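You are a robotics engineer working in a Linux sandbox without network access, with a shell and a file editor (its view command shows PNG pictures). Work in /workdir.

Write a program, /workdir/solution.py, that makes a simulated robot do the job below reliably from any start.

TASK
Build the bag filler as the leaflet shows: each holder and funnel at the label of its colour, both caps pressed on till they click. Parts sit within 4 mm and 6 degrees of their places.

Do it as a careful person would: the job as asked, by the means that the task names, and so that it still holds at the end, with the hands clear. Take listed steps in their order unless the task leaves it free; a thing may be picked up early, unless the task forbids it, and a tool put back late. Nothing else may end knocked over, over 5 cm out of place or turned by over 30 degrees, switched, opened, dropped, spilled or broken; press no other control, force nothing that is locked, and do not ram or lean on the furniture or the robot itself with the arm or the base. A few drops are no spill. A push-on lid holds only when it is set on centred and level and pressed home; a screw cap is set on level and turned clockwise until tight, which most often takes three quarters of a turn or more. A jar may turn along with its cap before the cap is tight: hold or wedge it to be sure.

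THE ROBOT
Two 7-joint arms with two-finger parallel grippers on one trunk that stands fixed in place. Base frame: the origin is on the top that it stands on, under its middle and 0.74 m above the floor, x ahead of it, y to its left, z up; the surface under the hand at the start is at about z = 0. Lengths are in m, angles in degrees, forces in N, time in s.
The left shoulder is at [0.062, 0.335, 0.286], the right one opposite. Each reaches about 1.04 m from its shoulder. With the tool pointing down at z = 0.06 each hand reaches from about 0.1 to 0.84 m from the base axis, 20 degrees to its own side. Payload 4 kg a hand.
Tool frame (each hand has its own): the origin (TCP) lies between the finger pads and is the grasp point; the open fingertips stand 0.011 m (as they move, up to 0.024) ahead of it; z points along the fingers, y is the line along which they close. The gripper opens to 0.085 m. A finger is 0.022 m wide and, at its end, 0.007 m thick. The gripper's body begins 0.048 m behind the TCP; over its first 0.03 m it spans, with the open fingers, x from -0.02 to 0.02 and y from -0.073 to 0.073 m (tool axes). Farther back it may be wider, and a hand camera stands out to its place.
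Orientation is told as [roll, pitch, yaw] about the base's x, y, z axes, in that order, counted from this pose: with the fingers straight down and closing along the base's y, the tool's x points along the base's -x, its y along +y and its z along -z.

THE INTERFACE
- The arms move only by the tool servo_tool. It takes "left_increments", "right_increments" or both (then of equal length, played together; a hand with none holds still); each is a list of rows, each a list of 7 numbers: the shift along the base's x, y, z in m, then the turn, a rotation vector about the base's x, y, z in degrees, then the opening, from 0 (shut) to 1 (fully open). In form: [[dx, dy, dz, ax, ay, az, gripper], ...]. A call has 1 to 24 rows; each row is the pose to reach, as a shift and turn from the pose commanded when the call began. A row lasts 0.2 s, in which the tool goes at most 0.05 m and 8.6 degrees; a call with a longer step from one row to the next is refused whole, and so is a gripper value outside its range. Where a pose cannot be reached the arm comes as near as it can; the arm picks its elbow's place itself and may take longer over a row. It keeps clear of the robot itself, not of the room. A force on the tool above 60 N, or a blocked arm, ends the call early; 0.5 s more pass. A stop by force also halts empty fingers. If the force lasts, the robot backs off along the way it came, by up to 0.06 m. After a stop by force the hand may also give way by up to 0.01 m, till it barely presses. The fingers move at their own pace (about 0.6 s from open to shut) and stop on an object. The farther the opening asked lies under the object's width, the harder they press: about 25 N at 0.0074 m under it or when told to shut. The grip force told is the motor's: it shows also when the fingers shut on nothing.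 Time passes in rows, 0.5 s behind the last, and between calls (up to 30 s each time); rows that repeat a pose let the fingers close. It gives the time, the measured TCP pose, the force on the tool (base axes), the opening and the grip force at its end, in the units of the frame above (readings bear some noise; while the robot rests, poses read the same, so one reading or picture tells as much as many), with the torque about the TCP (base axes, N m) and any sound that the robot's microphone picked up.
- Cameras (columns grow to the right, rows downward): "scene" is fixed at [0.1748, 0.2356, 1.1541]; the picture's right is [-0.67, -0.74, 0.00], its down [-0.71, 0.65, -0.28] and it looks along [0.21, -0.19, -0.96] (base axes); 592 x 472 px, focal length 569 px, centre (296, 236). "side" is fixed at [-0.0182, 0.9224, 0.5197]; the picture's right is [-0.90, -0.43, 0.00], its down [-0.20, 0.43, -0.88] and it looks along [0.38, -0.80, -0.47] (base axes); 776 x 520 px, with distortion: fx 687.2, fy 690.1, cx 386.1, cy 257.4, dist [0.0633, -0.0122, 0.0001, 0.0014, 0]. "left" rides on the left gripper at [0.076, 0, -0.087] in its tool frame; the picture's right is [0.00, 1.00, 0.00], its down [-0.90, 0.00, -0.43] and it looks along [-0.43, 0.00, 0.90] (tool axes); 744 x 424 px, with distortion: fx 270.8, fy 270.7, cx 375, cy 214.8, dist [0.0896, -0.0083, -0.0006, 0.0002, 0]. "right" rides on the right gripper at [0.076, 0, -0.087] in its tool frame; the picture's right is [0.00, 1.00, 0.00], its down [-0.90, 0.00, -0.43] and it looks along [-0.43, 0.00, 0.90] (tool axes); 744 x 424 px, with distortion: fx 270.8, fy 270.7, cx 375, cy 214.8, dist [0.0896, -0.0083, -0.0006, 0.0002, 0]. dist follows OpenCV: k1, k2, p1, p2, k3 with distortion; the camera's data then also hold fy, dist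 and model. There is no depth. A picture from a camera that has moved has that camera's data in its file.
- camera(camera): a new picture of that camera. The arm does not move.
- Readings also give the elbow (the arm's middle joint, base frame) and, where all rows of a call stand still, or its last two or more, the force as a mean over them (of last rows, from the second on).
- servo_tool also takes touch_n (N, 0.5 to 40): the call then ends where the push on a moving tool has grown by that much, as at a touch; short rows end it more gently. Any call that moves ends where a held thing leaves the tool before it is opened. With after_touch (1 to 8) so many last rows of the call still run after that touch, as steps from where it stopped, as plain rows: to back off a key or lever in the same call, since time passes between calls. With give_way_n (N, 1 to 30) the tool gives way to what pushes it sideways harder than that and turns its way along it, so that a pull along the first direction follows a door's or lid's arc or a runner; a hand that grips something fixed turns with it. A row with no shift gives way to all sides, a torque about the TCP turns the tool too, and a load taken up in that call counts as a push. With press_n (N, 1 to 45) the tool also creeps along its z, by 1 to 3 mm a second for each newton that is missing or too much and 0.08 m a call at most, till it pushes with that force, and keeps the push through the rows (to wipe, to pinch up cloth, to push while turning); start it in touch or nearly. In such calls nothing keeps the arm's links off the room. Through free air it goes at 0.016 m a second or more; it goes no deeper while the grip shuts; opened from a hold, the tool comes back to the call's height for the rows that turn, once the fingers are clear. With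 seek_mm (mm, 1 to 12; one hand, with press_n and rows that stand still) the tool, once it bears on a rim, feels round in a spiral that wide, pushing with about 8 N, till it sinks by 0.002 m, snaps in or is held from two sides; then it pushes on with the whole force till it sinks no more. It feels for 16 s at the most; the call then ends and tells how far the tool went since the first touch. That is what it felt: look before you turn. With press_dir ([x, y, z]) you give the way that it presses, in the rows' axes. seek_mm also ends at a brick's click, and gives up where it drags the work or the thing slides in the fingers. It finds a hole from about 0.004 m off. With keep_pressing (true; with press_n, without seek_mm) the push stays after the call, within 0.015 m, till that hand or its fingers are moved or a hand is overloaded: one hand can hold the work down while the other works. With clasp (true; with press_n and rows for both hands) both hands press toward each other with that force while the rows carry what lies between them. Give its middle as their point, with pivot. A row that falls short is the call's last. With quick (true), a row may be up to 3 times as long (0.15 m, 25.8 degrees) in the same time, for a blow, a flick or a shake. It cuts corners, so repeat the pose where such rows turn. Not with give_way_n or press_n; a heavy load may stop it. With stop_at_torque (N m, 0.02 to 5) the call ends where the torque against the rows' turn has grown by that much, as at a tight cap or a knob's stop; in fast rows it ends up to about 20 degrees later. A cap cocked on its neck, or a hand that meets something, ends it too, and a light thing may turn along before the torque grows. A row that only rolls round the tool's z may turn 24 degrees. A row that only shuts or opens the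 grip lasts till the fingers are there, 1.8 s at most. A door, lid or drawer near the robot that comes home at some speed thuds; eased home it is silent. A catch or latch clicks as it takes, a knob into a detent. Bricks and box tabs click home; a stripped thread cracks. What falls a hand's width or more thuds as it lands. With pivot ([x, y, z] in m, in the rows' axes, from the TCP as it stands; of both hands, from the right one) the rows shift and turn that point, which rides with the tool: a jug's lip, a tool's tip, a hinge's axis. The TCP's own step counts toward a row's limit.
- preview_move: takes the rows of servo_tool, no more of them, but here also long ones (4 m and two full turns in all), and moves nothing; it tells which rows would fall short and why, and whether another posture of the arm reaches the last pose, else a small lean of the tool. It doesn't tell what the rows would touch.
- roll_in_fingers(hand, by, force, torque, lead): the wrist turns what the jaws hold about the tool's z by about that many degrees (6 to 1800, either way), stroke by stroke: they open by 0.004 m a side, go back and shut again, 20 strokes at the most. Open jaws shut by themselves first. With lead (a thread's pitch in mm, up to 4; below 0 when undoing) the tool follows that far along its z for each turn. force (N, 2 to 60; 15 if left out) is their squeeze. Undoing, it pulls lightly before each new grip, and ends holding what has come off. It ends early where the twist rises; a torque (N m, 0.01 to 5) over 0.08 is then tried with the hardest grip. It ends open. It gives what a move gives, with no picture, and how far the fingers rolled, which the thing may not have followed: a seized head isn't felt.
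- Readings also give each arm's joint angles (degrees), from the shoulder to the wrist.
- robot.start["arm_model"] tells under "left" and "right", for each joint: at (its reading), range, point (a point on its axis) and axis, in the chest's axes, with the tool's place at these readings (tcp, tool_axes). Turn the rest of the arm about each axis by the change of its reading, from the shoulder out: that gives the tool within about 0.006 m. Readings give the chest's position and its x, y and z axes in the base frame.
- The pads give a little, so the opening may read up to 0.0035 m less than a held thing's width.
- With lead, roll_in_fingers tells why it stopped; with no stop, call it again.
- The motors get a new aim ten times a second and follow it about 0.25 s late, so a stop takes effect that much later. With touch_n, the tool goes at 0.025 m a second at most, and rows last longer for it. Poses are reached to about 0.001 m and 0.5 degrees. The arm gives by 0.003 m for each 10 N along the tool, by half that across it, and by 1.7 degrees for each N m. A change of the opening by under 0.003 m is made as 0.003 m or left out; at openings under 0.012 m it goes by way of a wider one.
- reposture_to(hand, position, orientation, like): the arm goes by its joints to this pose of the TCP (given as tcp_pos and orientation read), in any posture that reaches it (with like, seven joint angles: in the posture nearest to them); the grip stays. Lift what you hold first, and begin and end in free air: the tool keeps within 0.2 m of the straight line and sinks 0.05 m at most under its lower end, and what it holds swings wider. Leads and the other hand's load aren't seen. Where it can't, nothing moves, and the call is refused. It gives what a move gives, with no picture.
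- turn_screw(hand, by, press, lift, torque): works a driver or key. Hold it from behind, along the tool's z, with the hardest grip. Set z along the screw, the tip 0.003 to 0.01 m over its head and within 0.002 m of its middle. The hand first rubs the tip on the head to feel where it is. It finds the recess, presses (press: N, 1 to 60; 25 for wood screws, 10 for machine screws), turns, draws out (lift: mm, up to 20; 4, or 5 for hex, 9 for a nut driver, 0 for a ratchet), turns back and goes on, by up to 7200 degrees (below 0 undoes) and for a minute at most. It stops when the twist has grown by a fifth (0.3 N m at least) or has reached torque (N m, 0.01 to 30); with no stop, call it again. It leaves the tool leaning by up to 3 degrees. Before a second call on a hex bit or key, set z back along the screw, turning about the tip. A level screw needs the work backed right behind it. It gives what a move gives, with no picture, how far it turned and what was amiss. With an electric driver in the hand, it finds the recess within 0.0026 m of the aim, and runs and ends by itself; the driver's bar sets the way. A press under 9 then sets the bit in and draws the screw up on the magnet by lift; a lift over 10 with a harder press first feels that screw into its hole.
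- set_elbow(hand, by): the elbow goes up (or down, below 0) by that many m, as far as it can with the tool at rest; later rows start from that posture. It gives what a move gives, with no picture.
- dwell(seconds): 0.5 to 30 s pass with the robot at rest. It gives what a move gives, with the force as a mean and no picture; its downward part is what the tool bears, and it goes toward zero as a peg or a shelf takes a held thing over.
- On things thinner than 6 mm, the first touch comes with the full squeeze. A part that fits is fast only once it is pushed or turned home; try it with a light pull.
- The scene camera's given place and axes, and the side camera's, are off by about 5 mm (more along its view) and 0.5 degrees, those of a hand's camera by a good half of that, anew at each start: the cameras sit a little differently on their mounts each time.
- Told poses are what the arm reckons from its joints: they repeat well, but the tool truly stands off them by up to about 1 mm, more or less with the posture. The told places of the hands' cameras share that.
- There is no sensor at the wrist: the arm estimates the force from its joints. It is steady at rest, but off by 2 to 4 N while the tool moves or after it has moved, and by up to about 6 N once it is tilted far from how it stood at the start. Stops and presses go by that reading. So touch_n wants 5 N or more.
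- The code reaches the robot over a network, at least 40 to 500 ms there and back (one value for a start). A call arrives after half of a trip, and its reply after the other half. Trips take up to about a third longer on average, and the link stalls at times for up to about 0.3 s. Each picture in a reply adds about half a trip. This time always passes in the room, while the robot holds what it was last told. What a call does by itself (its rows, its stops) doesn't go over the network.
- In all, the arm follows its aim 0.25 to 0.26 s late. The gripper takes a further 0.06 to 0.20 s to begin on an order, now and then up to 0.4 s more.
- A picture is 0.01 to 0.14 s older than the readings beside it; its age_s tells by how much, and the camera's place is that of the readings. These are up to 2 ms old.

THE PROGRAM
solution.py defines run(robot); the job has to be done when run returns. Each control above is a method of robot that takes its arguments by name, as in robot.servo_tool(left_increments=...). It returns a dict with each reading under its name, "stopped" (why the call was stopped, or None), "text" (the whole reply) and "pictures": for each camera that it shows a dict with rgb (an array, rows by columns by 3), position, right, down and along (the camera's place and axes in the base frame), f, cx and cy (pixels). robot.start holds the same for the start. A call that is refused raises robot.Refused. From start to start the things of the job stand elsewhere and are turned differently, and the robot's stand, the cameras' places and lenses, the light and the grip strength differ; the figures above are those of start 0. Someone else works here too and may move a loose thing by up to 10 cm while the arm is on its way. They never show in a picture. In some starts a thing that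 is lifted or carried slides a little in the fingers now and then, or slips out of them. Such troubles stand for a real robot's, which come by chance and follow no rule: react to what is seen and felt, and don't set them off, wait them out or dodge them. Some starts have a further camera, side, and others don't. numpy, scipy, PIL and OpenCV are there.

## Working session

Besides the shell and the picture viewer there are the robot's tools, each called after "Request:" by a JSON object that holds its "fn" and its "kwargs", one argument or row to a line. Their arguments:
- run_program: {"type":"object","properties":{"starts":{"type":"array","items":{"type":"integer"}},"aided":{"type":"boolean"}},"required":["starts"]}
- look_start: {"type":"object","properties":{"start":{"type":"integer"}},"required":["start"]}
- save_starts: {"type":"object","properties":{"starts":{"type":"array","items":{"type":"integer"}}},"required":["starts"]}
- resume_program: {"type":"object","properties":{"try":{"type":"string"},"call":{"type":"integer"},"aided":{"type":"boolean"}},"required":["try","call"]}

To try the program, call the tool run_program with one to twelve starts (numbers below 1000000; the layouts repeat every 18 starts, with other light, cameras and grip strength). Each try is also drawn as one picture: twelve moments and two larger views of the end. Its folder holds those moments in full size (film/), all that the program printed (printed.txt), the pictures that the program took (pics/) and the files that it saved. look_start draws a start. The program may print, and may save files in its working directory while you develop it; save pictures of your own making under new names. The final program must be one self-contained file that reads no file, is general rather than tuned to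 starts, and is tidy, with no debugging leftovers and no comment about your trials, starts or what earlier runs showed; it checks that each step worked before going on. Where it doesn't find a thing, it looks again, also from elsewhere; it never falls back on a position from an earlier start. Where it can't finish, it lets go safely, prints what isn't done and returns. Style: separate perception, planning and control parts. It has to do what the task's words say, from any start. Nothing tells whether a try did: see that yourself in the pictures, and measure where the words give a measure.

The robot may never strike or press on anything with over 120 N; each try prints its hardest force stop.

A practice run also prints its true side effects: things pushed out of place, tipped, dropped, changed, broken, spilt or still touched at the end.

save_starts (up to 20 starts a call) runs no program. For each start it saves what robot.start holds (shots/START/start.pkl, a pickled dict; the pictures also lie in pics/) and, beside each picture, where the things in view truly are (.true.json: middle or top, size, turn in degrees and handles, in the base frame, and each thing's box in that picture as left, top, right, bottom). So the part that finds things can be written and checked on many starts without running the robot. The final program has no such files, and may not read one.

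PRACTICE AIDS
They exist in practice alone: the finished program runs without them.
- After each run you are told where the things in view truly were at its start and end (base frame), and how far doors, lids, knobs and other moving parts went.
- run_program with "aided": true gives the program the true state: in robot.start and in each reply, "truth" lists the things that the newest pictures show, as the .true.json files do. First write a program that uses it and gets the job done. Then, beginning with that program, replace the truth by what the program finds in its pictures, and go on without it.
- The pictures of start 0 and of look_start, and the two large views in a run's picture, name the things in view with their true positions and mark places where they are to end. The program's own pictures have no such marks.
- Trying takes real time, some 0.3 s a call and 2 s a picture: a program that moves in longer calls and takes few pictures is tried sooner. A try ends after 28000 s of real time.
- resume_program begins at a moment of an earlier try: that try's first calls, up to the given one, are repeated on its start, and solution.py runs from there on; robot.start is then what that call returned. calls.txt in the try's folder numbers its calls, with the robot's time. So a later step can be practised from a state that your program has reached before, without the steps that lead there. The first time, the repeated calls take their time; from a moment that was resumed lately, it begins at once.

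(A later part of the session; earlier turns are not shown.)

```bash
cd /workdir; cat src/00_head.py src/10_shapes.py src/12_things.py
```

```text
"""Builds the bag filler: holders, uprights, deck, caps, funnels and stoppers, in the leaflet's order.

The file has five parts: geometry, the models of the things, perception (pictures -> poses),
planning (poses -> grasps and arm paths) and control (the moves, their checks and the job itself).
Lengths are in m, angles in degrees, and a pose is a 4 x 4 matrix in the robot's base frame.
"""
import contextlib
import itertools
from collections import Counter
from dataclasses import dataclass, replace
from functools import cache, cached_property, partial
from operator import attrgetter, itemgetter

import cv2
import numpy as np
from scipy import ndimage
from scipy.linalg import block_diag
from scipy.spatial.transform import Rotation
from scipy.special import softmax

# ======================================================================================================
# Geometry
# ======================================================================================================

X, Y, Z = np.eye(3)


def shift(x=0.0, y=0.0, z=0.0):
    pose = np.eye(4)
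    pose[:3, 3] = x, y, z
    return pose


def turn(axis, degrees):
    pose = np.eye(4)
    pose[:3, :3] = Rotation.from_rotvec(np.asarray(axis, float) * np.radians(degrees)).as_matrix()
    return pose


def frame(x_axis, y_axis, z_axis, origin):
    pose = np.eye(4)
    pose[:3] = np.column_stack([x_axis, y_axis, z_axis, origin])
    return pose


def inverse(pose):
    result = np.eye(4)
    result[:3, :3] = pose[:3, :3].T
    result[:3, 3] = -pose[:3, :3].T @ pose[:3, 3]
    return result


def carry(pose, points):
    """Points given in the pose's frame, in the frame outside."""
    return np.asarray(points) @ pose[:3, :3].T + pose[:3, 3]


def unit(vectors):
    return vectors / np.maximum(np.linalg.norm(vectors, axis=-1, keepdims=True), 1e-12)


def nudged(pose, step):
    """The pose shifted by step[:3] and turned about its own origin by step[3:] (radians, outer axes)."""
    result = pose.copy()
    result[:3, :3] = Rotation.from_rotvec(step[3:]).as_matrix() @ pose[:3, :3]
    result[:3, 3] += step[:3]
    return result


def step_between(start, end):
    """The step for which nudged(start, step) is end."""
    return np.r_[end[:3, 3] - start[:3, 3], Rotation.from_matrix(end[:3, :3] @ start[:3, :3].T).as_rotvec()]


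def angle_between(a, b):
    return np.degrees(np.arccos(np.clip(unit(a) @ unit(b), -1, 1)))


def apart(a, b):
    """How far two poses lie apart, in m and in degrees."""
    step = step_between(a, b)
    return np.linalg.norm(step[:3]), np.degrees(np.linalg.norm(step[3:]))


def are_near(a, b, metres, degrees):
    return bool(np.all(np.less(apart(a, b), (metres, degrees))))


def levelled(pose):
    """The pose with its z upright."""
    return nudged(pose, np.r_[0, 0, 0, unit(np.cross(pose[:3, 2], Z)) * np.radians(angle_between(pose[:3, 2], Z))])


def heading(direction):
    return np.degrees(np.arctan2(direction[1], direction[0]))


def level_direction(degrees):
    return np.array([np.cos(np.radians(degrees)), np.sin(np.radians(degrees)), 0.0])


@dataclass
class Solid:
    """A box with rounded upright corners; with corners as large as it is wide, a cylinder."""
    pose: np.ndarray
    half: tuple
    corner: float = 0.0

    def moved(self, pose):
        return Solid(pose @ self.pose, self.half, self.corner)


def box(xs, ys, zs):
    spans = np.array([xs, ys, zs], float)
    return Solid(shift(*spans.mean(1)), tuple(np.ptp(spans, axis=1) / 2))


def cylinder(radius, zs, x=0.0, y=0.0):
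    return Solid(shift(x, y, np.mean(zs)), (radius, radius, np.ptp(zs) / 2), radius)


def distance_to(solids, points, reach=0.12):
    """Signed distance from each point to the nearest solid; at most reach."""
    flat = points.reshape(-1, 3)
    nearest = np.full(len(flat), reach)
    low, high = flat.min(0, initial=9) - reach, flat.max(0, initial=-9) + reach
    for solid in solids:
        axes, middle = solid.pose[:3, :3], solid.pose[:3, 3]
        extent = np.abs(axes) @ solid.half
        if (middle + extent < low).any() or (middle - extent > high).any():
            continue
        x, y, z = np.abs(axes.T @ (flat - middle).T) - np.array(solid.half)[:, None]
        x, y = x + solid.corner, y + solid.corner
        side = np.hypot(np.maximum(x, 0), np.maximum(y, 0)) + np.minimum(np.maximum(x, y), 0) - solid.corner
        gap = np.hypot(np.maximum(side, 0), np.maximum(z, 0)) + np.minimum(np.maximum(side, z), 0)
        np.minimum(nearest, gap, out=nearest)
    return nearest.reshape(points.shape[:-1])


# ======================================================================================================
# Models: shapes
# ======================================================================================================

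class Loft:
    """A body through a stack of rounded rectangles, given in mm as height, half length, half width, corner."""

    def __init__(self, rings, x=0.0, y=0.0):
        self.rings, self.middle = np.array(rings, float) / 1000, np.array([x, y, 0]) / 1000

    def depth(self, points):
        """About how far inside the points lie; below zero outside."""
        x, y, z = np.moveaxis(points - self.middle, -1, 0)
        heights = self.rings[:, 0]
        half_x, half_y, corner = (np.interp(z, heights, column) for column in self.rings.T[1:])
        x, y = np.abs(x) - half_x + corner, np.abs(y) - half_y + corner
        side = np.hypot(np.maximum(x, 0), np.maximum(y, 0)) + np.minimum(np.maximum(x, y), 0) - corner
        return np.minimum(-side, np.minimum(z - heights[0], heights[-1] - z))

    def mesh(self):
        """Corner points by ring and by turn, closed at both ends, and the normals of the faces between them."""
        count = 48 if self.rings[:, 3].any() else 4
        angles = (np.arange(count) + 0.5) * 2 * np.pi / count
        outward = np.column_stack([np.cos(angles), np.sin(angles)])
        rings = np.vstack([self.rings[0] * [1, 0, 0, 0], self.rings, self.rings[-1] * [1, 0, 0, 0]])[:, None]
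        flat = np.sign(outward) * (rings[..., 1:3] - rings[..., 3:]) + outward * rings[..., 3:]
        corners = np.dstack([flat, np.broadcast_to(rings[..., 0], flat.shape[:2])]) + self.middle
        turned = np.roll(corners, -1, axis=1)
        return corners, unit(np.cross(turned[1:] - corners[:-1], corners[1:] - turned[:-1]))


def turned_loft(profile, x=0.0, y=0.0):
    """A round body from pairs of height and radius."""
    return Loft([(z, radius, radius, radius) for z, radius in profile], x, y)


def slab(length, width, zs, corner=0.0, x=0.0, y=0.0):
    return Loft([(z, length / 2, width / 2, corner) for z in zs], x, y)


class Shape:
    """Bodies, less their hollows, with printed patches on them; and the edges that a picture may show."""

    def __init__(self, bodies, hollows=(), patches=(), spacing=0.0015):
        self.bodies, self.hollows = bodies, hollows
        self.corners = np.vstack([body.mesh()[0].reshape(-1, 3) for body in bodies])
        self.low, self.high = self.corners.min(0), self.corners.max(0)
        self.middle = (self.low + self.high) / 2
        edges = [self._edges(loft) for loft in (*bodies, *hollows)] + [self._outline(patch) for patch in patches]
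        starts, ends, first, second, printed = map(np.concatenate, zip(*edges))
        counts = np.ceil(np.linalg.norm(ends - starts, axis=1) / spacing - 1e-6).astype(int)
        counts[((first * second).sum(1) > 0.9999) & ~printed] = 0
        which = np.repeat(np.arange(len(counts)), counts)
        shares = (np.arange(len(which)) - (np.cumsum(counts) - counts)[which] + 0.5) / counts[which]
        self.points = starts[which] + shares[:, None] * (ends - starts)[which]
        self.tangents, self.faces = unit(ends - starts)[which], np.stack([first[which], second[which]])
        self.printed, self.creased = printed[which], (self.faces[0] * self.faces[1]).sum(1) < 0.6
        scattered = np.random.default_rng(0).uniform(self.low, self.high, (2000, 3))
        self.core = scattered[self.depth(scattered) > 0.001][:40]

    def _edges(self, loft):
        corners, normals = loft.mesh()
        if loft in self.hollows:
            mouths = self.depth(corners[[0, -1], 0] + [-0.0004 * Z, 0.0004 * Z]) < 0
            normals[[0, -1]] *= np.where(mouths, -1, 1)[:, None, None]
            normals = -normals
        around = corners[1:-1], np.roll(corners, -1, axis=1)[1:-1], normals[:-1], normals[1:]
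        upward = corners[:-1], corners[1:], np.roll(normals, 1, axis=1), normals
        columns = [np.vstack([a.reshape(-1, 3), b.reshape(-1, 3)]) for a, b in zip(around, upward)]
        return *columns, np.zeros(len(columns[0]), bool)

    @staticmethod
    def _outline(patch):
        ring = patch.mesh()[0][1]
        up = np.tile(Z, (len(ring), 1))
        return ring, np.roll(ring, -1, axis=0), up, up, np.ones(len(ring), bool)

    def depth(self, points):
        inside = np.max([body.depth(points) for body in self.bodies], axis=0)
        for hollow in self.hollows:
            inside = np.minimum(inside, -hollow.depth(points))
        return inside

    def resting(self, tipped):
        """The pose in which the shape, turned so, lies on the plane z = 0 with its middle over the origin."""
        x, y, _ = carry(tipped, self.middle)
        return shift(-x, -y, -carry(tipped, self.corners)[:, 2].min()) @ tipped

    def hides(self, eye, points, margin=0.00015, steps=40):
        """Which of the points the shape hides from the eye; all in the shape's own frame."""
        rays = eye - points
        bounds = (np.array([self.low, self.high])[:, None] - points) / np.where(rays == 0, 1e-9, rays)
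        enter, leave = np.maximum(bounds.min(0).max(1), 0), np.minimum(bounds.max(0).min(1), 1)
        hidden = enter < leave
        shares = np.linspace(enter[hidden], leave[hidden], steps + 1)[1:, :, None]
        hidden[hidden] = (self.depth(points[hidden] + shares * rays[hidden]) > margin).any(0)
        return hidden

    def edges_from(self, eye):
        """The edge points that face the eye, as indices, and which of them are rims with a gap behind."""
        facing = ((eye - self.points) * self.faces).sum(2) > 0
        rim = facing[0] != facing[1]
        chosen = np.flatnonzero(rim | (facing[0] & (self.creased | self.printed)))
        return chosen, rim[chosen] | self.printed[chosen]


# ======================================================================================================
# Models: the things of the job (sizes in mm, each about the middle of its underside)
# ======================================================================================================

COLOURS = ("red", "yellow", "green")
STATIONS, ENDS = (-80, 0, 80), (-138, 138)
BOARD_TOP = 0.008


@dataclass(eq=False)
class Kind:
    """A kind of thing. It looks the same again after period degrees about its own axis, where 0 means round.
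    Tips are the ways it can rest, upright first; seen_at are heights at which it then shows its material.
    Flips are the turns about its y axis after which it has much the same outline."""
    name: str
    shape: Shape
    period: int
    tips: tuple = (np.eye(4),)
    seen_at: tuple = ()
    flips: tuple = ()

    @property
    def may_lean(self):
        return self.shape.high[2] < 0.06


LABELS = [slab(66, 22, (26, 26), x=x, y=-36) for x in STATIONS]
BASE = Kind("base", Shape(
    [slab(320, 104, (2, 26), 5)],
    [slab(53.5, 37.5, (18, 26), x=x) for x in STATIONS] + [slab(12.7, 40.8, (2, 26), x=x) for x in ENDS],
    LABELS, spacing=0.002), 360)
HOLDER = Kind("holder", Shape(
    [Loft([(0, 23.7, 15.8, 1.3), (2, 25.7, 17.85, 3.3), (51.4, 25.7, 17.85, 3.3), (52, 25.1, 17.25, 2.7)])],
    [slab(46.4, 30.7, (3, 52), 2.8)]),
    180, (np.eye(4), turn(X, 90), turn(Y, 90), turn(X, 180)), (0.035, 0.02), (90, 180, 270))
UPRIGHT = Kind("upright", Shape(
    [Loft([(0, 4.6, 18.6, 0), (1.5, 5.85, 19.8, 0), (20, 5.85, 19.8, 0), (20, 5.85, 28.6, 0), (117.8, 5.85, 28.6, 0)]),
     turned_loft([(117.8, 4.85), (137.5, 4.85), (140, 3.5)])]),
    180, (np.eye(4), turn(Y, 90), turn(X, 90)), (0.08, 0.015))
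DECK = Kind("deck", Shape(
    [slab(308, 58, (0, 10), 6)],
    [turned_loft([(0, 18.7), (10, 18.7)], x) for x in STATIONS] + [turned_loft([(0, 5.6), (10, 5.6)], x) for x in ENDS],
    spacing=0.002), 180)
CAP = Kind("cap", Shape(
    [turned_loft([(0, 11.3), (16.7, 11.3), (18, 9.2), (19, 5.8)])], [turned_loft([(0, 5.2), (13, 5.2)])],
    spacing=0.001), 0, (np.eye(4), turn(Y, 88), turn(Y, 180)), (0.016, 0.034), (180,))
FUNNEL = Kind("funnel", Shape(
    [turned_loft([(0, 14), (30.5, 14), (36, 18), (43.9, 18), (43.9, 23), (65.7, 29), (83.6, 29)])],
    [turned_loft([(0, 10.8), (44, 10.8), (47, 12.4), (47, 19.6), (66, 25.8), (83.6, 26.4)])]),
    0, (np.eye(4), turn(Y, 77), turn(Y, 180)), (0.07, 0.03))
STOPPER = Kind("stopper", Shape(
    [turned_loft([(0, 7.4), (4, 10.2), (16, 10.2), (16, 15.5), (18, 15.5), (23.5, 4), (58, 4), (58, 7), (60, 8.9),
                  (77, 8.9), (78, 8)])], spacing=0.001),
    0, (np.eye(4), turn(Y, 96.5), turn(Y, 180)), (0.078, 0.025, 0.012))
FUNNEL_BOARD = Kind("funnel board", Shape(
    [slab(270, 320, (0, 8))] + [turned_loft([(8, 15), (20, 15)], x, -12) for x in (-88, 0, 88)]
    + [turned_loft([(8, 9.5), (25, 9.5)], x, 95) for x in (-88, 0, 88)],
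    [turned_loft([(8, 11), (20, 11)], x, -12) for x in (-88, 0, 88)], spacing=0.003), 360)
FRAME_BOARD = Kind("frame board", Shape(
    [slab(270, 320, (0, 8))] + [slab(6, 36, (8, 22), x=x + side, y=70) for x in (-95, -20) for side in (-9.5, 9.5)]
    + [slab(72, 8, (8, 16), x=85, y=y) for y in (-115, 115)], spacing=0.003), 360)
BOARDS = FUNNEL_BOARD, FRAME_BOARD
LEAFLET = Kind("leaflet", Shape([slab(420, 324, (0, 4))], spacing=0.004), 360, (turn(X, 54),))
```

```bash
cd /workdir; cat src/20_view.py src/24_fit.py
```

```text
# ======================================================================================================
# Perception: pictures
# ======================================================================================================

DIRECTIONS = 8
MATERIALS = (*COLOURS, "brown", "black", "white")
PALM_SPHERES = [(0.006, y, -0.068, 0.013) for y in (-0.024, -0.012, 0, 0.012, 0.024)]


class View:
    """A picture of a hand's camera. The mount is that camera's error of place, shared by all its pictures."""

    def __init__(self, picture, mount, opening):
        self.rgb = np.asarray(picture["rgb"], np.uint8)
        axes = Rotation.from_matrix(np.column_stack([picture[name] for name in ("right", "down", "along")]))
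        self.told, self.mount = frame(*axes.as_matrix().T, picture["position"]), mount
        self.focal = np.array([picture["f"], picture.get("fy", picture["f"])])
        self.centre = np.array([picture["cx"], picture["cy"]])
        self.lens = picture.get("dist", np.zeros(5))
        self.tool = self.told @ inverse(CAMERA_MOUNT)
        spheres = gripper_spheres(opening)
        self.gripper = np.vstack([spheres[spheres[:, 2] > -0.088], PALM_SPHERES])

    @property
    def pose(self):
        return self.told @ self.mount

    @property
    def eye(self):
        return self.pose[:3, 3]

    @cached_property
    def colours(self):
        return self.rgb.astype(np.float32)

    def shades(self):
        """Logarithms of the colours over the colour of the table, so that light and cast count little."""
        pixels = self.colours[::4, ::4][self.open_pixels[::4, ::4] > 0] + 5
        tints = np.ptp(np.log(pixels), axis=1)
        pixels = pixels[(tints < np.quantile(tints, 0.3) + 0.05)]
        white = np.median(pixels[pixels.sum(1) >= np.median(pixels.sum(1))], axis=0)
        return np.log(self.colours / white + 0.04)

    @cached_property
    def layers(self):
        """Maps, from 0 to 255, of the edges in each direction and of each material."""
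        shades = self.shades()
        edges = edge_maps(shades)
        maps = [*edges, *material_maps(shades, edges.max(0))]
        return (255 * np.array(maps) * self.open_pixels).astype(np.uint8)

    def project(self, points):
        """Pixel places (column, row) of points; far off the picture for those that the camera cannot face."""
        x, y, depth = np.moveaxis(carry(inverse(self.pose), points), -1, 0)
        ahead = depth > 0.55 * np.hypot(x, y)
        depth = np.where(ahead, depth, 1.0)
        x, y = np.where(ahead, x / depth, -2.0), np.where(ahead, y / depth, -2.0)
        k1, k2, p1, p2, k3 = self.lens
        square = x * x + y * y
        radial = 1 + square * (k1 + square * (k2 + square * k3))
        return np.stack([x * radial + 2 * p1 * x * y + p2 * (square + 2 * x * x),
                         y * radial + p1 * (square + 2 * y * y) + 2 * p2 * x * y], -1) * self.focal + self.centre

    def framed(self, pixels, border=4):
        return ((pixels > border) & (pixels < np.array(self.rgb.shape[1::-1]) - 1 - border)).all(-1)

    def past_gripper(self, points, margin=0.002):
        """Which points the hand's own fingers leave in sight."""
        rays, middles = points.reshape(-1, 3) - self.eye, carry(self.tool, self.gripper[:, :3]) - self.eye
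        lengths = np.linalg.norm(rays, axis=1, keepdims=True)
        along = rays / lengths @ middles.T
        depth = (self.gripper[:, 3] + margin) ** 2 - (middles ** 2).sum(1) + along ** 2
        hidden = (depth > 0) & (along - np.sqrt(np.maximum(depth, 0)) < lengths)
        return ~hidden.any(1).reshape(points.shape[:-1])

    @cached_property
    def open_pixels(self):
        """A mask of the pixels that look past the gripper."""
        rows, columns = self.rgb.shape[:2]
        pixels = np.stack(np.meshgrid(np.arange(1.5, columns, 4), np.arange(1.5, rows, 4)), -1)
        rays = cv2.undistortPoints(((pixels - self.centre) / self.focal).reshape(-1, 1, 2), np.eye(3), self.lens)
        far = carry(self.pose, np.insert(rays[:, 0], 2, 1.0, axis=1)).reshape(*pixels.shape[:2], 3)
        mask = cv2.resize(self.past_gripper(far).astype(np.uint8), (columns, rows), interpolation=cv2.INTER_NEAREST)
        return cv2.erode(mask, np.ones((5, 5)), borderValue=0)

    def lookup(self, image, points):
        """The image's values where the points show, and whether they show at all."""
        pixels = self.project(points)
        return sample(image, pixels), sample(self.open_pixels, pixels) > 0

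    def material_at(self, material, points):
        values, shown = self.lookup(self.layers[DIRECTIONS + MATERIALS.index(material)], points)
        return values / 255, shown


def ramp(values, zero, one):
    return np.clip((values - zero) / (one - zero), 0, 1)


def material_maps(shades, edges):
    """How much each pixel looks like each of the materials."""
    red, green, blue = cv2.split(cv2.GaussianBlur(shades, (0, 0), 0.8))
    warm, sallow, light = red - green, green - blue, np.maximum(red, green)
    grey = ramp(np.hypot(warm, 0.6 * sallow), 0.15, 0.07)
    reds, yellows = ramp(warm - 0.5 * sallow, 0.25, 0.42), ramp(sallow - warm, 0.3, 0.55) * ramp(warm, 0, 0.12)
    browns = ramp(light, -0.45, -0.8) * ramp(warm, 0.18, 0.28) * (1 - reds) * (1 - yellows)
    whites = grey * ramp(light, -0.9, -0.55) * ramp(cv2.GaussianBlur(edges, (0, 0), 3), 0.03, 0.25)
    return reds, yellows, ramp(warm, -0.06, -0.2) * ramp(sallow, 0.05, 0.2), browns, grey * ramp(light, -0.6, -1), whites


def edge_maps(shades):
    """For each direction across an edge, how clearly such an edge runs at or next to each pixel."""
    smooth = cv2.GaussianBlur(np.logaddexp(shades, np.float32(-2)), (0, 0), 0.9)
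    across, down = (cv2.Sobel(smooth, -1, dx, 1 - dx, scale=1 / 8) for dx in (1, 0))
    total, even, skew = (cv2.GaussianBlur(cv2.transform(product, np.ones((1, 3))), (0, 0), 0.9) for product in (
        across ** 2 + down ** 2, across ** 2 - down ** 2, 2 * across * down))
    strength = np.sqrt(np.hypot(even, skew))
    ridge = np.maximum(strength - cv2.GaussianBlur(strength, (0, 0), 2.5), 0) ** 2
    clear = ridge / (ridge + 0.012 ** 2)
    angles = 2 * np.pi * np.arange(DIRECTIONS, dtype=np.float32) / DIRECTIONS
    aligned = [np.maximum(even * np.cos(angle) + skew * np.sin(angle), 0) / (total + 1e-9) for angle in angles]
    return np.array([cv2.GaussianBlur(cv2.dilate(clear * share ** 2, np.ones((3, 3))), (0, 0), 1) for share in aligned])


def direction_of(normals):
    """Which of the edge maps holds edges with these normals (column, row)."""
    return np.round(np.arctan2(normals[..., 1], normals[..., 0]) / np.pi * DIRECTIONS).astype(int) % DIRECTIONS


def sample(image, pixels):
    """The image's values at pixel places of any shape; zero outside."""
    flat = pixels.reshape(-1, 2).astype(np.float32)
    padded = np.resize(flat, (len(flat) // 512 + 1, 512, 2))
    values = cv2.remap(image, padded, None, cv2.INTER_LINEAR).reshape(-1, *image.shape[2:])
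    return values[:len(flat)].reshape(pixels.shape[:-1] + image.shape[2:])


def ground_grid(xs, ys, z=0.0):
    return np.stack(np.broadcast_arrays(xs[:, None], ys[None], z), -1)


def find_wall(views, outward, span):
    """How far out the table meets a wall: a long straight step from light to dark. None if none shows."""
    offsets, along = np.arange(*span, 0.003), np.arange(-0.9, 0.9, 0.01)
    points = offsets[:, None, None] * outward + along[:, None] * np.cross(Z, outward)
    support = np.zeros((len(offsets) - 9, len(along)), bool)
    for view in views:
        shades, shown = view.lookup(view.shades(), points)
        runs = np.lib.stride_tricks.sliding_window_view(np.where(shown, shades.mean(-1), np.nan), 10, axis=0)
        step = runs[..., :4].min(-1) - runs[..., 6:].max(-1)
        support |= (step > 0.1) & (np.ptp(runs[..., :4], axis=-1) < step) & (np.ptp(shades[:-9], axis=-1) < 0.3)
    lengths = ndimage.uniform_filter1d(support.sum(1) * 0.01, 3)
    return offsets[np.argmax(lengths)] + 0.0135 if lengths.max() > 0.1 else None

# ======================================================================================================
# Perception: fitting shapes to the edges in pictures
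# ======================================================================================================

PIXEL_SLIPS = np.array([slip for slip in itertools.product(np.arange(-1.5, 2, 0.5), repeat=2) if np.hypot(*slip) < 1.6])


@dataclass(eq=False)
class Thing:
    """A thing and its pose. It is examined once it was seen from near, and doubted while it needs another look."""
    kind: Kind
    pose: np.ndarray
    colour: str = ""
    examined: bool = False
    doubted: bool = False

    @property
    def shape(self):
        return self.kind.shape

    @property
    def middle(self):
        return carry(self.pose, self.shape.middle)

    def at(self, pose):
        return Thing(self.kind, pose, self.colour)

    def turned(self, about):
        """The thing turned about its middle, by a rotation vector in degrees."""
        centring = shift(*self.shape.middle)
        return self.at(nudged(self.pose @ centring, np.r_[0, 0, 0, np.radians(about)]) @ inverse(centring))

    def flipped(self):
        return [self.turned(degrees * self.pose[:3, 1]) for degrees in self.kind.flips]

    def hides(self, eye, points):
        inward = inverse(self.pose)
        return self.shape.hides(carry(inward, eye), carry(inward, points))


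class Sighting:
    """The edges of one thing that one picture should show."""

    def __init__(self, view, thing, others=(), gap=3.0):
        self.view, self.thing = view, thing
        shape = thing.shape
        chosen, rim = shape.edges_from(carry(inverse(thing.pose), view.eye))
        self.points, self.tangents, self.rim = shape.points[chosen], shape.tangents[chosen], rim
        pixels, normals = self.in_picture()
        cells = np.column_stack([pixels // gap, np.abs(normals[:, 0]) > 0.7, rim]) @ [4, 4096, 2, 1]
        keep = np.unique(cells, return_index=True)[1]
        keep = keep[view.framed(pixels[keep])]
        places = carry(thing.pose, self.points[keep])
        shown = view.past_gripper(places)
        for blocker in (thing, *others):
            shown[shown] = ~blocker.hides(view.eye, places[shown])
        self._keep(keep[shown])

    def _keep(self, which):
        self.points, self.tangents, self.rim = self.points[which], self.tangents[which], self.rim[which]

    def __len__(self):
        return len(self.points)

    def in_picture(self):
        """Where the edge points show, and the directions across the edges there."""
        pixels, ahead = self.view.project(carry(self.thing.pose, [self.points, self.points + 0.0002 * self.tangents]))
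        return pixels, unit(ahead - pixels)[:, ::-1] * [1, -1]

    def crossings(self, reach):
        """Along a line across each edge: where the picture has edges (pixels), their clearness and their contrast."""
        pixels, normals = self.in_picture()
        offsets = np.arange(-reach - 2, reach + 2.1, 0.5)
        lines = pixels[:, None] + offsets[:, None] * normals[:, None]
        beside = normals[:, None, ::-1] * [1, -1]
        colours = sample(self.view.colours, np.stack([lines - 1.2 * beside, lines, lines + 1.2 * beside])).mean(0)
        slopes = np.linalg.norm(colours[:, 3:] - colours[:, :-3], axis=2)
        before, here, after = slopes[:, :-2], slopes[:, 1:-1], slopes[:, 2:]
        offsets = offsets[1:-4] + 0.75 + 0.25 * (after - before) / np.maximum(2 * here - before - after, 1e-6)
        contrast = np.where((here > before) & (here >= after), here / (colours.mean(2)[:, 2:-3] + 30), 0)
        return np.clip(offsets, -reach - 1, reach + 1), contrast ** 2 / (contrast ** 2 + 0.07 ** 2), contrast

    def match(self, reach):
        """How far across each edge the picture's own edge lies, in pixels, and how clear it is, from 0 to 1."""
        offsets, clearness, contrast = self.crossings(reach)
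        best = np.arange(len(self)), (clearness * contrast ** 0.3 / (1 + 2 * (offsets / reach) ** 2)).argmax(1)
        return offsets[best], clearness[best]

    def equations(self, reach):
        """Misses in pixels, their weights, and how a shift of each edge point in the room would change them."""
        misses, clearness = self.match(reach)
        places, normals = carry(self.thing.pose, self.points), self.in_picture()[1]
        moved = self.view.project(places + 0.0001 * np.vstack([np.zeros(3), np.eye(3)])[:, None])
        slopes = ((moved[1:] - moved[0]) * normals).sum(2).T / 0.0001
        weights = clearness * np.where(self.rim, 1, 0.4) / (1 + (misses / (0.3 * reach)) ** 2) ** 2
        return misses, weights, slopes, places

    def agreement(self):
        """For each edge point, how well the picture bears it out, from 0 to 1. As a whole it may be a little off."""
        offsets, clearness, _ = self.crossings(2.5)
        best = np.arange(len(self))[:, None], np.argsort(-clearness, axis=1)[:, :2]
        misses = offsets[best] - (PIXEL_SLIPS @ self.in_picture()[1].T)[..., None]
        fits = (clearness[best] * np.exp(-0.5 * (misses / 0.65) ** 2)).max(2)
        return fits[np.argmax(fits.sum(1))]


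def stiffness(spreads, axes=np.eye(3)):
    """How firmly a pose is believed, from its spreads along (m) and about (degrees) the axes."""
    both = np.kron(np.eye(2), axes)
    return both @ np.diag(np.r_[spreads[:3], np.radians(spreads[3:])] ** -2.0) @ both.T


LOOSE = stiffness((0.02, 0.02, 0.004, 8, 8, 20))
FLAT = stiffness((0.02, 0.02, 0.0003, 0.1, 0.1, 20))
ROUGHLY_FLAT = stiffness((0.02, 0.02, 0.004, 0.5, 0.5, 3))
MOUNT_BELIEF = stiffness((0.003, 0.003, 0.005, 0.3, 0.3, 0.3))
VIEW_BELIEF = stiffness((0.0004, 0.0004, 0.0004, 0.05, 0.05, 0.05))
WIDE = (9, 7, 5, 4, 3, 2, 2)


def moments(slopes, places, pivot):
    """From the effects of shifting points, the effects of shifting them all and of turning them about a pivot."""
    return np.hstack([slopes, np.cross(places - pivot, slopes)])


def fit(thing, views, belief=LOOSE, others=(), reaches=(6, 4, 3, 2, 2), expected=None):
    """Moves the thing till its edges lie on those in the views; belief ties it to the expected pose."""
    expected = thing.pose if expected is None else expected
    for reach in reaches:
        offset = step_between(nudged(expected, np.zeros(6)), thing.pose)
        offset[:3] = thing.middle - carry(expected, thing.shape.middle)
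        matrix, vector = belief.copy(), -belief @ offset
        if not thing.kind.period:
            matrix[3:, 3:] += 1e7 * np.outer(thing.pose[:3, 2], thing.pose[:3, 2])
        for sighting in sightings(thing, views, others):
            misses, weights, slopes, places = sighting.equations(reach)
            rows = moments(slopes, places, thing.middle)
            weighted = rows.T * weights * min(1, 60 / len(sighting)) ** 0.5
            matrix, vector = matrix + weighted @ rows, vector + weighted @ misses
        centring = shift(*thing.shape.middle)
        thing.pose = nudged(thing.pose @ centring, np.linalg.solve(matrix, vector)) @ inverse(centring)
    return thing


def sightings(thing, views, others=()):
    others = [other for other in others if other is not thing and other.kind not in BOARDS]
    return [sighting for sighting in (Sighting(view, thing, others) for view in views) if len(sighting) >= 8]
```

```bash
cd /workdir; cat src/28_find.py src/30_room.py
```

```text
# ======================================================================================================
# Perception: finding things
# ======================================================================================================

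TABLE_XS, TABLE_YS = np.arange(-0.06, 0.74, 0.004), np.arange(-0.72, 0.96, 0.004)
ANY_HEIGHTS, SIGHT = np.arange(0.015, 0.2, 0.014), 0.5
LIKELY, SURE = 0.42, 0.6


def nearest_views(views, point, count, size=0.03):
    """The views that show the place best: near ones, the newest first among equals, from differing sides."""
    probes = point + size * np.array([X, -X, Y, -Y, 0 * Z])
    rays = np.array([view.eye - point for view in views])
    merits = np.array([view.lookup(view.open_pixels, probes)[1].mean() for view in views]) ** 2
    distances = np.linalg.norm(rays, axis=1)
    merits *= (distances < SIGHT + size) / np.maximum(distances, 0.15) ** 2 * np.linspace(0.95, 1, len(views))
    chosen = []
    while len(chosen) < count and merits.max() > 1:
        best = np.argmax(merits)
        chosen.append(views[best])
        merits *= 1 - np.exp((unit(rays) @ unit(rays[best]) - 1) / 0.03) * 0.8
        merits[best] = 0
    return chosen


def peaks(scores, spacing, least):
    """Indices of the local maxima, the highest first."""
    tops = np.argwhere((scores == ndimage.maximum_filter(scores, spacing)) & (scores > least))
    return [tuple(index) for index in tops[np.argsort(-scores[tuple(tops.T)])]]


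def edge_evidence(thing, views, others=()):
    """How much of the thing's edges the views bear out, and how much they should show."""
    earned = possible = 0.0
    for sighting in sightings(thing, views, others):
        weights = np.where(sighting.rim, 1, 0.4) * min(1, 200 / len(sighting)) ** 0.5
        earned, possible = earned + weights @ sighting.agreement(), possible + weights.sum()
    return earned, possible


def material_share(thing, views, others=()):
    """How much of the thing shows its material, from 0 to 1. In a shadow, white may show as black."""
    core, shares = carry(thing.pose, thing.shape.core), []
    for view in views:
        values, shown = view.material_at(thing.colour, core)
        values += view.material_at("black", core)[0] if thing.colour == "white" else 0
        for other in others:
            shown &= other is thing or other.kind in BOARDS or ~other.hides(view.eye, core)
        shares += list(values[shown])
    return np.sum(shares) / (len(shares) + 1)


def support(thing, views, others=()):
    """How well the views bear the thing out, from 0 to 1, by its edges and its material."""
    earned, possible = edge_evidence(thing, views, others)
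    return earned / (possible + 3) * (ramp(material_share(thing, views, others), 0, 0.3) if thing.colour else 1)


def likeliest(things, views, others=(), upright_first=False, toll=0.35):
    """Of several poses for one thing, the one that explains the most edges, less a toll for all that it should show."""
    def merit(thing):
        earned, possible = edge_evidence(thing, views, others)
        return earned * (1 + upright_first * np.interp(thing.pose[2, 2], (-1, 0, 1), (-0.12, 0, 0.04))) - toll * possible
    return max(things, key=merit)


def flat_guesses(kind, height, views):
    """Poses at which the outline of a flat thing's top, at that height, lies on edges; the best first."""
    ground = ground_grid(TABLE_XS, TABLE_YS, height)
    evidence, counts = np.zeros((DIRECTIONS, *ground.shape[:2]), np.float32), np.full(ground.shape[:2], 0.3, np.float32)
    for view in views:
        pixels = view.project(ground)
        shown = (sample(view.open_pixels, pixels) > 0) & (np.linalg.norm(ground - view.eye, axis=2) < SIGHT)
        along_x, along_y = (slope[shown] for slope in np.gradient(pixels, axis=(0, 1)))
        for index, angle in enumerate(np.pi * np.arange(DIRECTIONS) / DIRECTIONS):
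            normals = (np.cos(angle) * along_y - np.sin(angle) * along_x)[:, ::-1] * [1, -1]
            evidence[index][shown] += layer_values(view, direction_of(normals), pixels[shown])
        counts += shown
    border = int(np.linalg.norm(kind.shape.high[:2]) / 0.004) + 2
    evidence = np.pad((evidence / counts).astype(np.uint16), ((0, 0), (border, border), (border, border)))
    top = kind.shape.bodies[0].rings[-1, 0]
    rim = np.flatnonzero((np.abs(kind.shape.points[:, 2] - top) < 1e-4) & (kind.shape.printed | kind.shape.creased))
    rim, yaws = rim[::len(rim) // 120 + 1], np.arange(0, kind.period, 1.5)
    scores = np.zeros((len(yaws), *counts.shape), np.uint16)
    for score, yaw in zip(scores, yaws):
        cells = np.round(carry(turn(Z, yaw), kind.shape.points[rim]) / 0.004).astype(int) + border
        for (row, column, _), index in zip(cells, direction_of(carry(turn(Z, yaw + 90), kind.shape.tangents[rim]))):
            score += evidence[index, row:row + len(TABLE_XS), column:column + len(TABLE_YS)]
    best = scores.max(0)
    return [shift(TABLE_XS[row], TABLE_YS[column], height - top) @ turn(Z, yaws[scores[:, row, column].argmax()])
            for row, column in peaks(best, 9, 0.6 * best.max())[:3]]


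def layer_values(view, layers, pixels):
    """For each pixel place, the value in its own layer of the view."""
    rows, columns = view.rgb.shape[:2]
    stacked = np.stack([pixels[..., 0], np.clip(pixels[..., 1], 0, rows - 1) + layers * rows], -1)
    return sample(view.layers.reshape(-1, columns), stacked)


def unexplained_pixels(view, known):
    """A mask of the pixels that show neither the gripper nor a known thing that stands up from the table."""
    mask = view.open_pixels.copy()
    for thing in known:
        pixels = view.project(carry(thing.pose, thing.shape.points[::3]))
        pixels = pixels[view.framed(pixels, -150)]
        if thing.kind not in (*BOARDS, BASE, DECK) and len(pixels) > 2:
            cv2.fillConvexPoly(mask, cv2.convexHull(pixels.astype(np.int32)), 0)
    return cv2.erode(mask, np.ones((3, 3)))


def material_places(kind, material, heights, views, known, room):
    """Places where the views agree on the material and no known thing accounts for it; the best first."""
    found, masks = [], [unexplained_pixels(view, known) for view in views]
    for height in heights:
        ground = ground_grid(TABLE_XS, TABLE_YS, height)
        sums, counts = np.zeros(ground.shape[:2]), np.full(ground.shape[:2], 0.5)
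        for view, mask in zip(views, masks):
            pixels = view.project(ground)
            shown = (sample(mask, pixels) > 0) & (np.linalg.norm(ground - view.eye, axis=2) < SIGHT)
            sums += sample(view.layers[DIRECTIONS + MATERIALS.index(material)], pixels) / 255 * shown
            counts += shown
        shares = ramp(sums / counts, 0.2, 1) * room.has_table_at(ground)
        spread = np.clip(kind.shape.high[0] / 0.007, 1.5, 3)
        scores = ndimage.gaussian_filter(shares, spread) - 0.8 * ndimage.gaussian_filter(shares, 4 * spread)
        found += [(scores[index], ground[index]) for index in peaks(scores, 7, 0.04)]
    places = []
    for _, place in sorted(found, key=itemgetter(0), reverse=True):
        if all(np.linalg.norm((place - other) * [1, 1, 0.25]) > 0.018 for other in places):
            places.append(place)
    return places


def accounts_for(thing, place):
    """Whether the place lies in the thing or, if that is the leaflet, behind it."""
    local = carry(inverse(thing.pose), place)
    if thing.kind is LEAFLET:
        local[2] = max(local[2], 0)
    return thing.kind not in BOARDS and (np.abs(local - thing.shape.middle) < np.ptp(thing.shape.corners, axis=0) / 2 + 0.004).all()


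def scan(thing, views, shifts):
    """The best of the shifts for a thing whose turn is about right, and its score."""
    scores, weight = np.zeros(len(shifts)), 0.3
    core = carry(thing.pose, thing.shape.core[::2])
    for view in views:
        sighting = Sighting(view, thing, gap=5.0)
        if len(sighting) < 5:
            continue
        pixels, normals = sighting.in_picture()
        places, layers = carry(thing.pose, sighting.points), direction_of(normals)
        weights = np.where(sighting.rim, 1, 0.4)
        weights /= weights.sum()
        if thing.colour:
            places = np.vstack([places, core])
            layers = np.r_[layers, [DIRECTIONS + MATERIALS.index(thing.colour)] * len(core)]
            weights = np.r_[weights, [0.4 / len(core)] * len(core)]
        moved = view.project(places + 0.001 * np.vstack([np.zeros(3), np.eye(3)])[:, None]).astype(np.float32)
        pixels = moved[0] + np.tensordot(shifts.astype(np.float32) * 1000, moved[1:] - moved[0], 1)
        scores, weight = scores + layer_values(view, layers, pixels) @ weights / 255, weight + 1
    return scores.max() / weight, shift(*shifts[scores.argmax()]) @ thing.pose


def square_of_shifts(first, second, reach, step):
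    steps = np.arange(-reach, reach + step / 2, step)
    return (steps[:, None, None] * first + steps[:, None] * second).reshape(-1, 3)


def floor_heights(place, known):
    """The heights at which something near the place may stand: the table's, a board's, or either."""
    beyond = min([np.max(np.abs(carry(inverse(board.pose), place)[:2]) - board.shape.high[:2])
                  for board in known if board.kind in BOARDS], default=0.0)
    return [height for height, possible in ((0.0, beyond > -0.02), (BOARD_TOP, beyond < 0.03)) if possible]


def resting_guesses(kind, place, heights):
    """The poses in which a thing of the kind may rest with its middle or, lying long, either end over the place."""
    for tip in kind.tips:
        standing = abs(tip[2, 2]) > 0.9
        yaws = np.arange(0, kind.period or 1, 12) if standing else np.arange(0, 360, 15)
        offsets = (0,) if standing or kind.may_lean else (-0.02, 0.02)
        for yaw, offset, height in itertools.product(yaws, offsets, heights):
            yield shift(place[0], place[1], height) @ turn(Z, yaw) @ shift(*offset * tip[:2, 2]) @ kind.shape.resting(tip)


def tumbled_guesses(kind, place):
    """Poses of a thing of the kind, turned in every way, with its middle or, if it is long, either end at the place."""
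    for tilt, spin in itertools.product(range(0, 91 if kind.flips else 181, 18), range(0, kind.period or 1, 22)):
        yaws = np.linspace(0, 360, int(20 * np.sin(np.radians(tilt))) + 1, endpoint=False)
        for yaw, offset in itertools.product(yaws, (0,) if kind.may_lean else (-0.018, 0.018)):
            yield shift(*place) @ turn(Z, yaw) @ turn(Y, tilt) @ turn(Z, spin) @ shift(*offset * Z - kind.shape.middle)


def cube_of_shifts(reach, step):
    return np.array(list(itertools.product(np.arange(-reach, reach + step / 2, step), repeat=3)))


def leaned(thing, views):
    """The thing, tipped step by step for as long as it then fits the views better."""
    shifts = cube_of_shifts(0.002, 0.002)
    score, pose = scan(thing, views, shifts)
    for degrees in (9, 9, 5):
        tipped = [thing.at(pose).turned(degrees * axis) for axis in np.vstack([np.eye(3), -np.eye(3)])]
        score, pose = max([(score, pose)] + [scan(other, views, shifts) for other in tipped], key=itemgetter(0))
    return thing.at(pose)


def promising(things, views, shifts, count):
    """The best few of many guesses for one thing, each shifted to where it fits best, and each pointing its own way."""
    rough, chosen = sorted((scan(thing, views, shifts) for thing in things), key=itemgetter(0), reverse=True), []
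    for score, pose in rough:
        if len(chosen) < count and score > max(0.75 * rough[0][0], 0.3) and all(
                angle_between(pose[:3, 2], other.pose[:3, 2]) > 25 for other in chosen):
            chosen.append(things[0].at(pose))
    return chosen


def resting_near(kind, colour, place, views, known, reach=0.024):
    """Poses in which the views may show a thing of that kind near the place, on the table or a board."""
    guesses = [Thing(kind, pose, colour) for pose in resting_guesses(kind, place, floor_heights(place, known))]
    things = promising(guesses, views[:4], square_of_shifts(X, Y, reach, 0.003), 6)
    things += [leaned(thing, views[:4]) for thing in things if kind.may_lean and thing.pose[2, 2] > -0.5]
    return [fit(thing, views, others=known) for thing in things]


def tumbled_near(kind, colour, place, views, known):
    """Poses in which the views may show a thing of that kind near the place, whatever holds it up."""
    guesses = [Thing(kind, pose, colour) for pose in tumbled_guesses(kind, place)]
    things = [leaned(thing, views[:4]) for thing in promising(guesses, views[:4], cube_of_shifts(0.0175, 0.0035), 8)]
    return [fit(way, views, others=known, reaches=WIDE) for thing in things for way in (thing, *thing.flipped())]


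def find_loose(kind, colour, count, views, known, room, anyhow=False):
    """Up to that many things of a kind that are not among the known ones; if asked, also ones that have tumbled."""
    found = []
    searches = [(resting_near, kind.seen_at, 4 * count + 3), (tumbled_near, ANY_HEIGHTS, 3)]
    for poses_near, heights, tries in searches[:1 + anyhow]:
        for place in material_places(kind, colour, heights, views, known, room):
            sure = [thing for score, thing in found if score > SURE]
            if len(sure) >= count or not tries:
                break
            if not any(accounts_for(thing, place) for thing in known + sure):
                tries, near = tries - 1, nearest_views(views, place, 6)
                things = near and poses_near(kind, colour, place, near, known + sure)
                thing = things and likeliest(things, near, known + sure, upright_first=True)
                if thing and not any(accounts_for(other, thing.middle) for other in known + sure):
                    found.append((support(thing, near, known + sure), thing))
                    thing.doubted = found[-1][0] < SURE or poses_near is tumbled_near
    things = []
    for score, thing in sorted(found, key=itemgetter(0), reverse=True):
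        if score > LIKELY and not any(accounts_for(other, thing.middle) for other in things):
            things.append(thing)
    return things[:count]


def find_leaflet(views, room):
    """The leaflet, which leans against the back wall."""
    leaning = turn(Z, -90) @ LEAFLET.shape.resting(LEAFLET.tips[0])
    shifts, things = square_of_shifts(X, Y, 0.015, 0.003), []
    for y in np.arange(-0.2, 0.45, 0.025):
        thing = Thing(LEAFLET, shift(room.back - 0.1, y) @ leaning)
        things.append(thing.at(scan(thing, views, shifts)[1]))
    return fit(likeliest(things, views), views, FLAT)


def label_colours(base, views):
    """The colours of the base's labels, in the order of its stations, and how clearly they show, from 0 to 1."""
    patch = square_of_shifts(3 * X, Y, 0.008, 0.002)
    points = carry(base.pose, [label.middle + label.rings[0, 0] * Z + patch for label in LABELS])
    shares = {}
    for colour in COLOURS:
        values, shown = np.array([view.material_at(colour, points) for view in views]).swapaxes(0, 1)
        shares[colour] = (values * shown).sum((0, 2)) / (shown.sum((0, 2)) + 1)
    return max(((np.mean([shares[colour][station] for station, colour in enumerate(order)]), order)
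                for order in itertools.permutations(COLOURS)), key=itemgetter(0))


def find_base(views):
    """The base, told from other outlines by its labels; None if it doesn't show."""
    guesses = [Thing(BASE, pose @ turn(Z, yaw)) for pose in flat_guesses(BASE, 0.026, views) for yaw in (0, 180)]
    clearness = [label_colours(guess, views)[0] for guess in guesses]
    return fit(guesses[np.argmax(clearness)], views, FLAT, reaches=WIDE) if max(clearness) > 0.3 else None


def find_deck(views, known):
    """The deck, on its risers or wherever else it lies flat; None if it doesn't show."""
    def merit(deck):
        earned, possible = edge_evidence(deck, nearest_views(views, deck.middle, 6, 0.1), known)
        return earned - 0.35 * possible

    decks = [fit(Thing(DECK, pose), views, others=known, reaches=WIDE)
             for height in (0.026, 0.018, 0.01, 0.036) for pose in flat_guesses(DECK, height, views)]
    for deck in sorted(decks, key=merit, reverse=True):
        if support(deck, nearest_views(views, deck.middle, 6, 0.1), known) > LIKELY \
                and not any(accounts_for(thing, deck.middle) for thing in known):
            return deck
    return None


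def calibrate(base, views, mounts, reaches=(0.015, 0.003)):
    """Moves the base and the cameras' mounts till all views, each a little off by itself, agree on the base."""
    spans = {id(block): slice(6 * index, 6 * index + 6) for index, block in enumerate([base, *mounts, *views])}
    belief = block_diag(FLAT, *[MOUNT_BELIEF] * len(mounts), *[VIEW_BELIEF] * len(views))
    for reach in reaches:
        level = shift(*base.pose[:2, 3]) @ turn(Z, heading(base.pose[:, 0]))
        offsets = [step_between(level, base.pose)] + [step_between(np.eye(4), mount) for mount in mounts]
        matrix, vector = belief.copy(), -belief @ np.r_[np.concatenate(offsets), np.zeros(6 * len(views))]
        for view in views:
            if len(Sighting(view, base)) < 150:
                continue
            seen = fit(base.at(scan(base, [view], square_of_shifts(X, Y, reach, 0.0015))[1]), [view], ROUGHLY_FLAT)
            if support(seen, [view]) < 0.5:
                continue
            sighting = Sighting(view, seen)
            misses, weights, slopes, places = sighting.equations(2)
            misses += (slopes * (places - carry(base.pose, sighting.points))).sum(1)
            rows = np.zeros((len(misses), len(vector)))
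            rows[:, spans[id(base)]] = moments(slopes, places, base.pose[:3, 3])
            rows[:, spans[id(view)]] = rows[:, spans[id(view.mount)]] = \
                -moments(slopes, places, view.eye) @ np.kron(np.eye(2), view.told[:3, :3])
            matrix, vector = matrix + (rows.T * weights) @ rows, vector + (rows.T * weights) @ misses
        steps = np.linalg.solve(matrix, vector)
        base.pose = nudged(base.pose, steps[spans[id(base)]])
        for mount in mounts:
            mount[:] = nudged(mount, steps[spans[id(mount)]])


@dataclass
class Room:
    """The table between its back wall and its side wall, the shelf over it and the robot's own post."""
    back: float
    side: float

    @cached_property
    def post(self):
        return [box((-0.11, 0.075), (-0.055, 0.055), (0, 0.135)),
                Solid(shift(-0.085, 0, 0.44) @ turn(Y, -12.4), (0.03, 0.03, 0.33), 0.03)]

    @property
    def solids(self):
        far = (-1, 1.5)
        return [box(far, far, (-0.1, 0)), box((self.back - 0.372, 1), far, (0.657, 0.69)),
                box((self.back - 0.008, 1), far, (0, 1)), box(far, (-1, self.side + 0.008), (0, 1)), *self.post]

    @staticmethod
    def unseen(height):
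        """The space in which things of that height may stand."""
        return [box((0.05, 0.75), (-0.7, 0.95), (0, BOARD_TOP + height))]

    @property
    def unseen_leaflet(self):
        """The space in which the leaflet may lean."""
        return [Solid(shift(self.back - 0.11, 0.12, 0.133) @ turn(Y, 36) @ shift(0.05), (0.055, 0.38, 0.165))]

    def has_table_at(self, points):
        x, y = points[..., 0], points[..., 1]
        free = (x > 0.0) & (x < self.back - 0.012) & (y > self.side + 0.012) & (y < self.side + 1.49)
        return free & (np.hypot(x - 0.06, np.abs(y) - 0.33) > 0.05) & ((x > 0.08) | (np.abs(y) > 0.06))


def read_room(views):
    """The room as the views show it; a wall that doesn't show is taken to be as near as it can be."""
    return Room(find_wall(views, X, (0.56, 0.9)) or 0.62, -(find_wall(views, -Y, (0.42, 0.95)) or 0.49))
```

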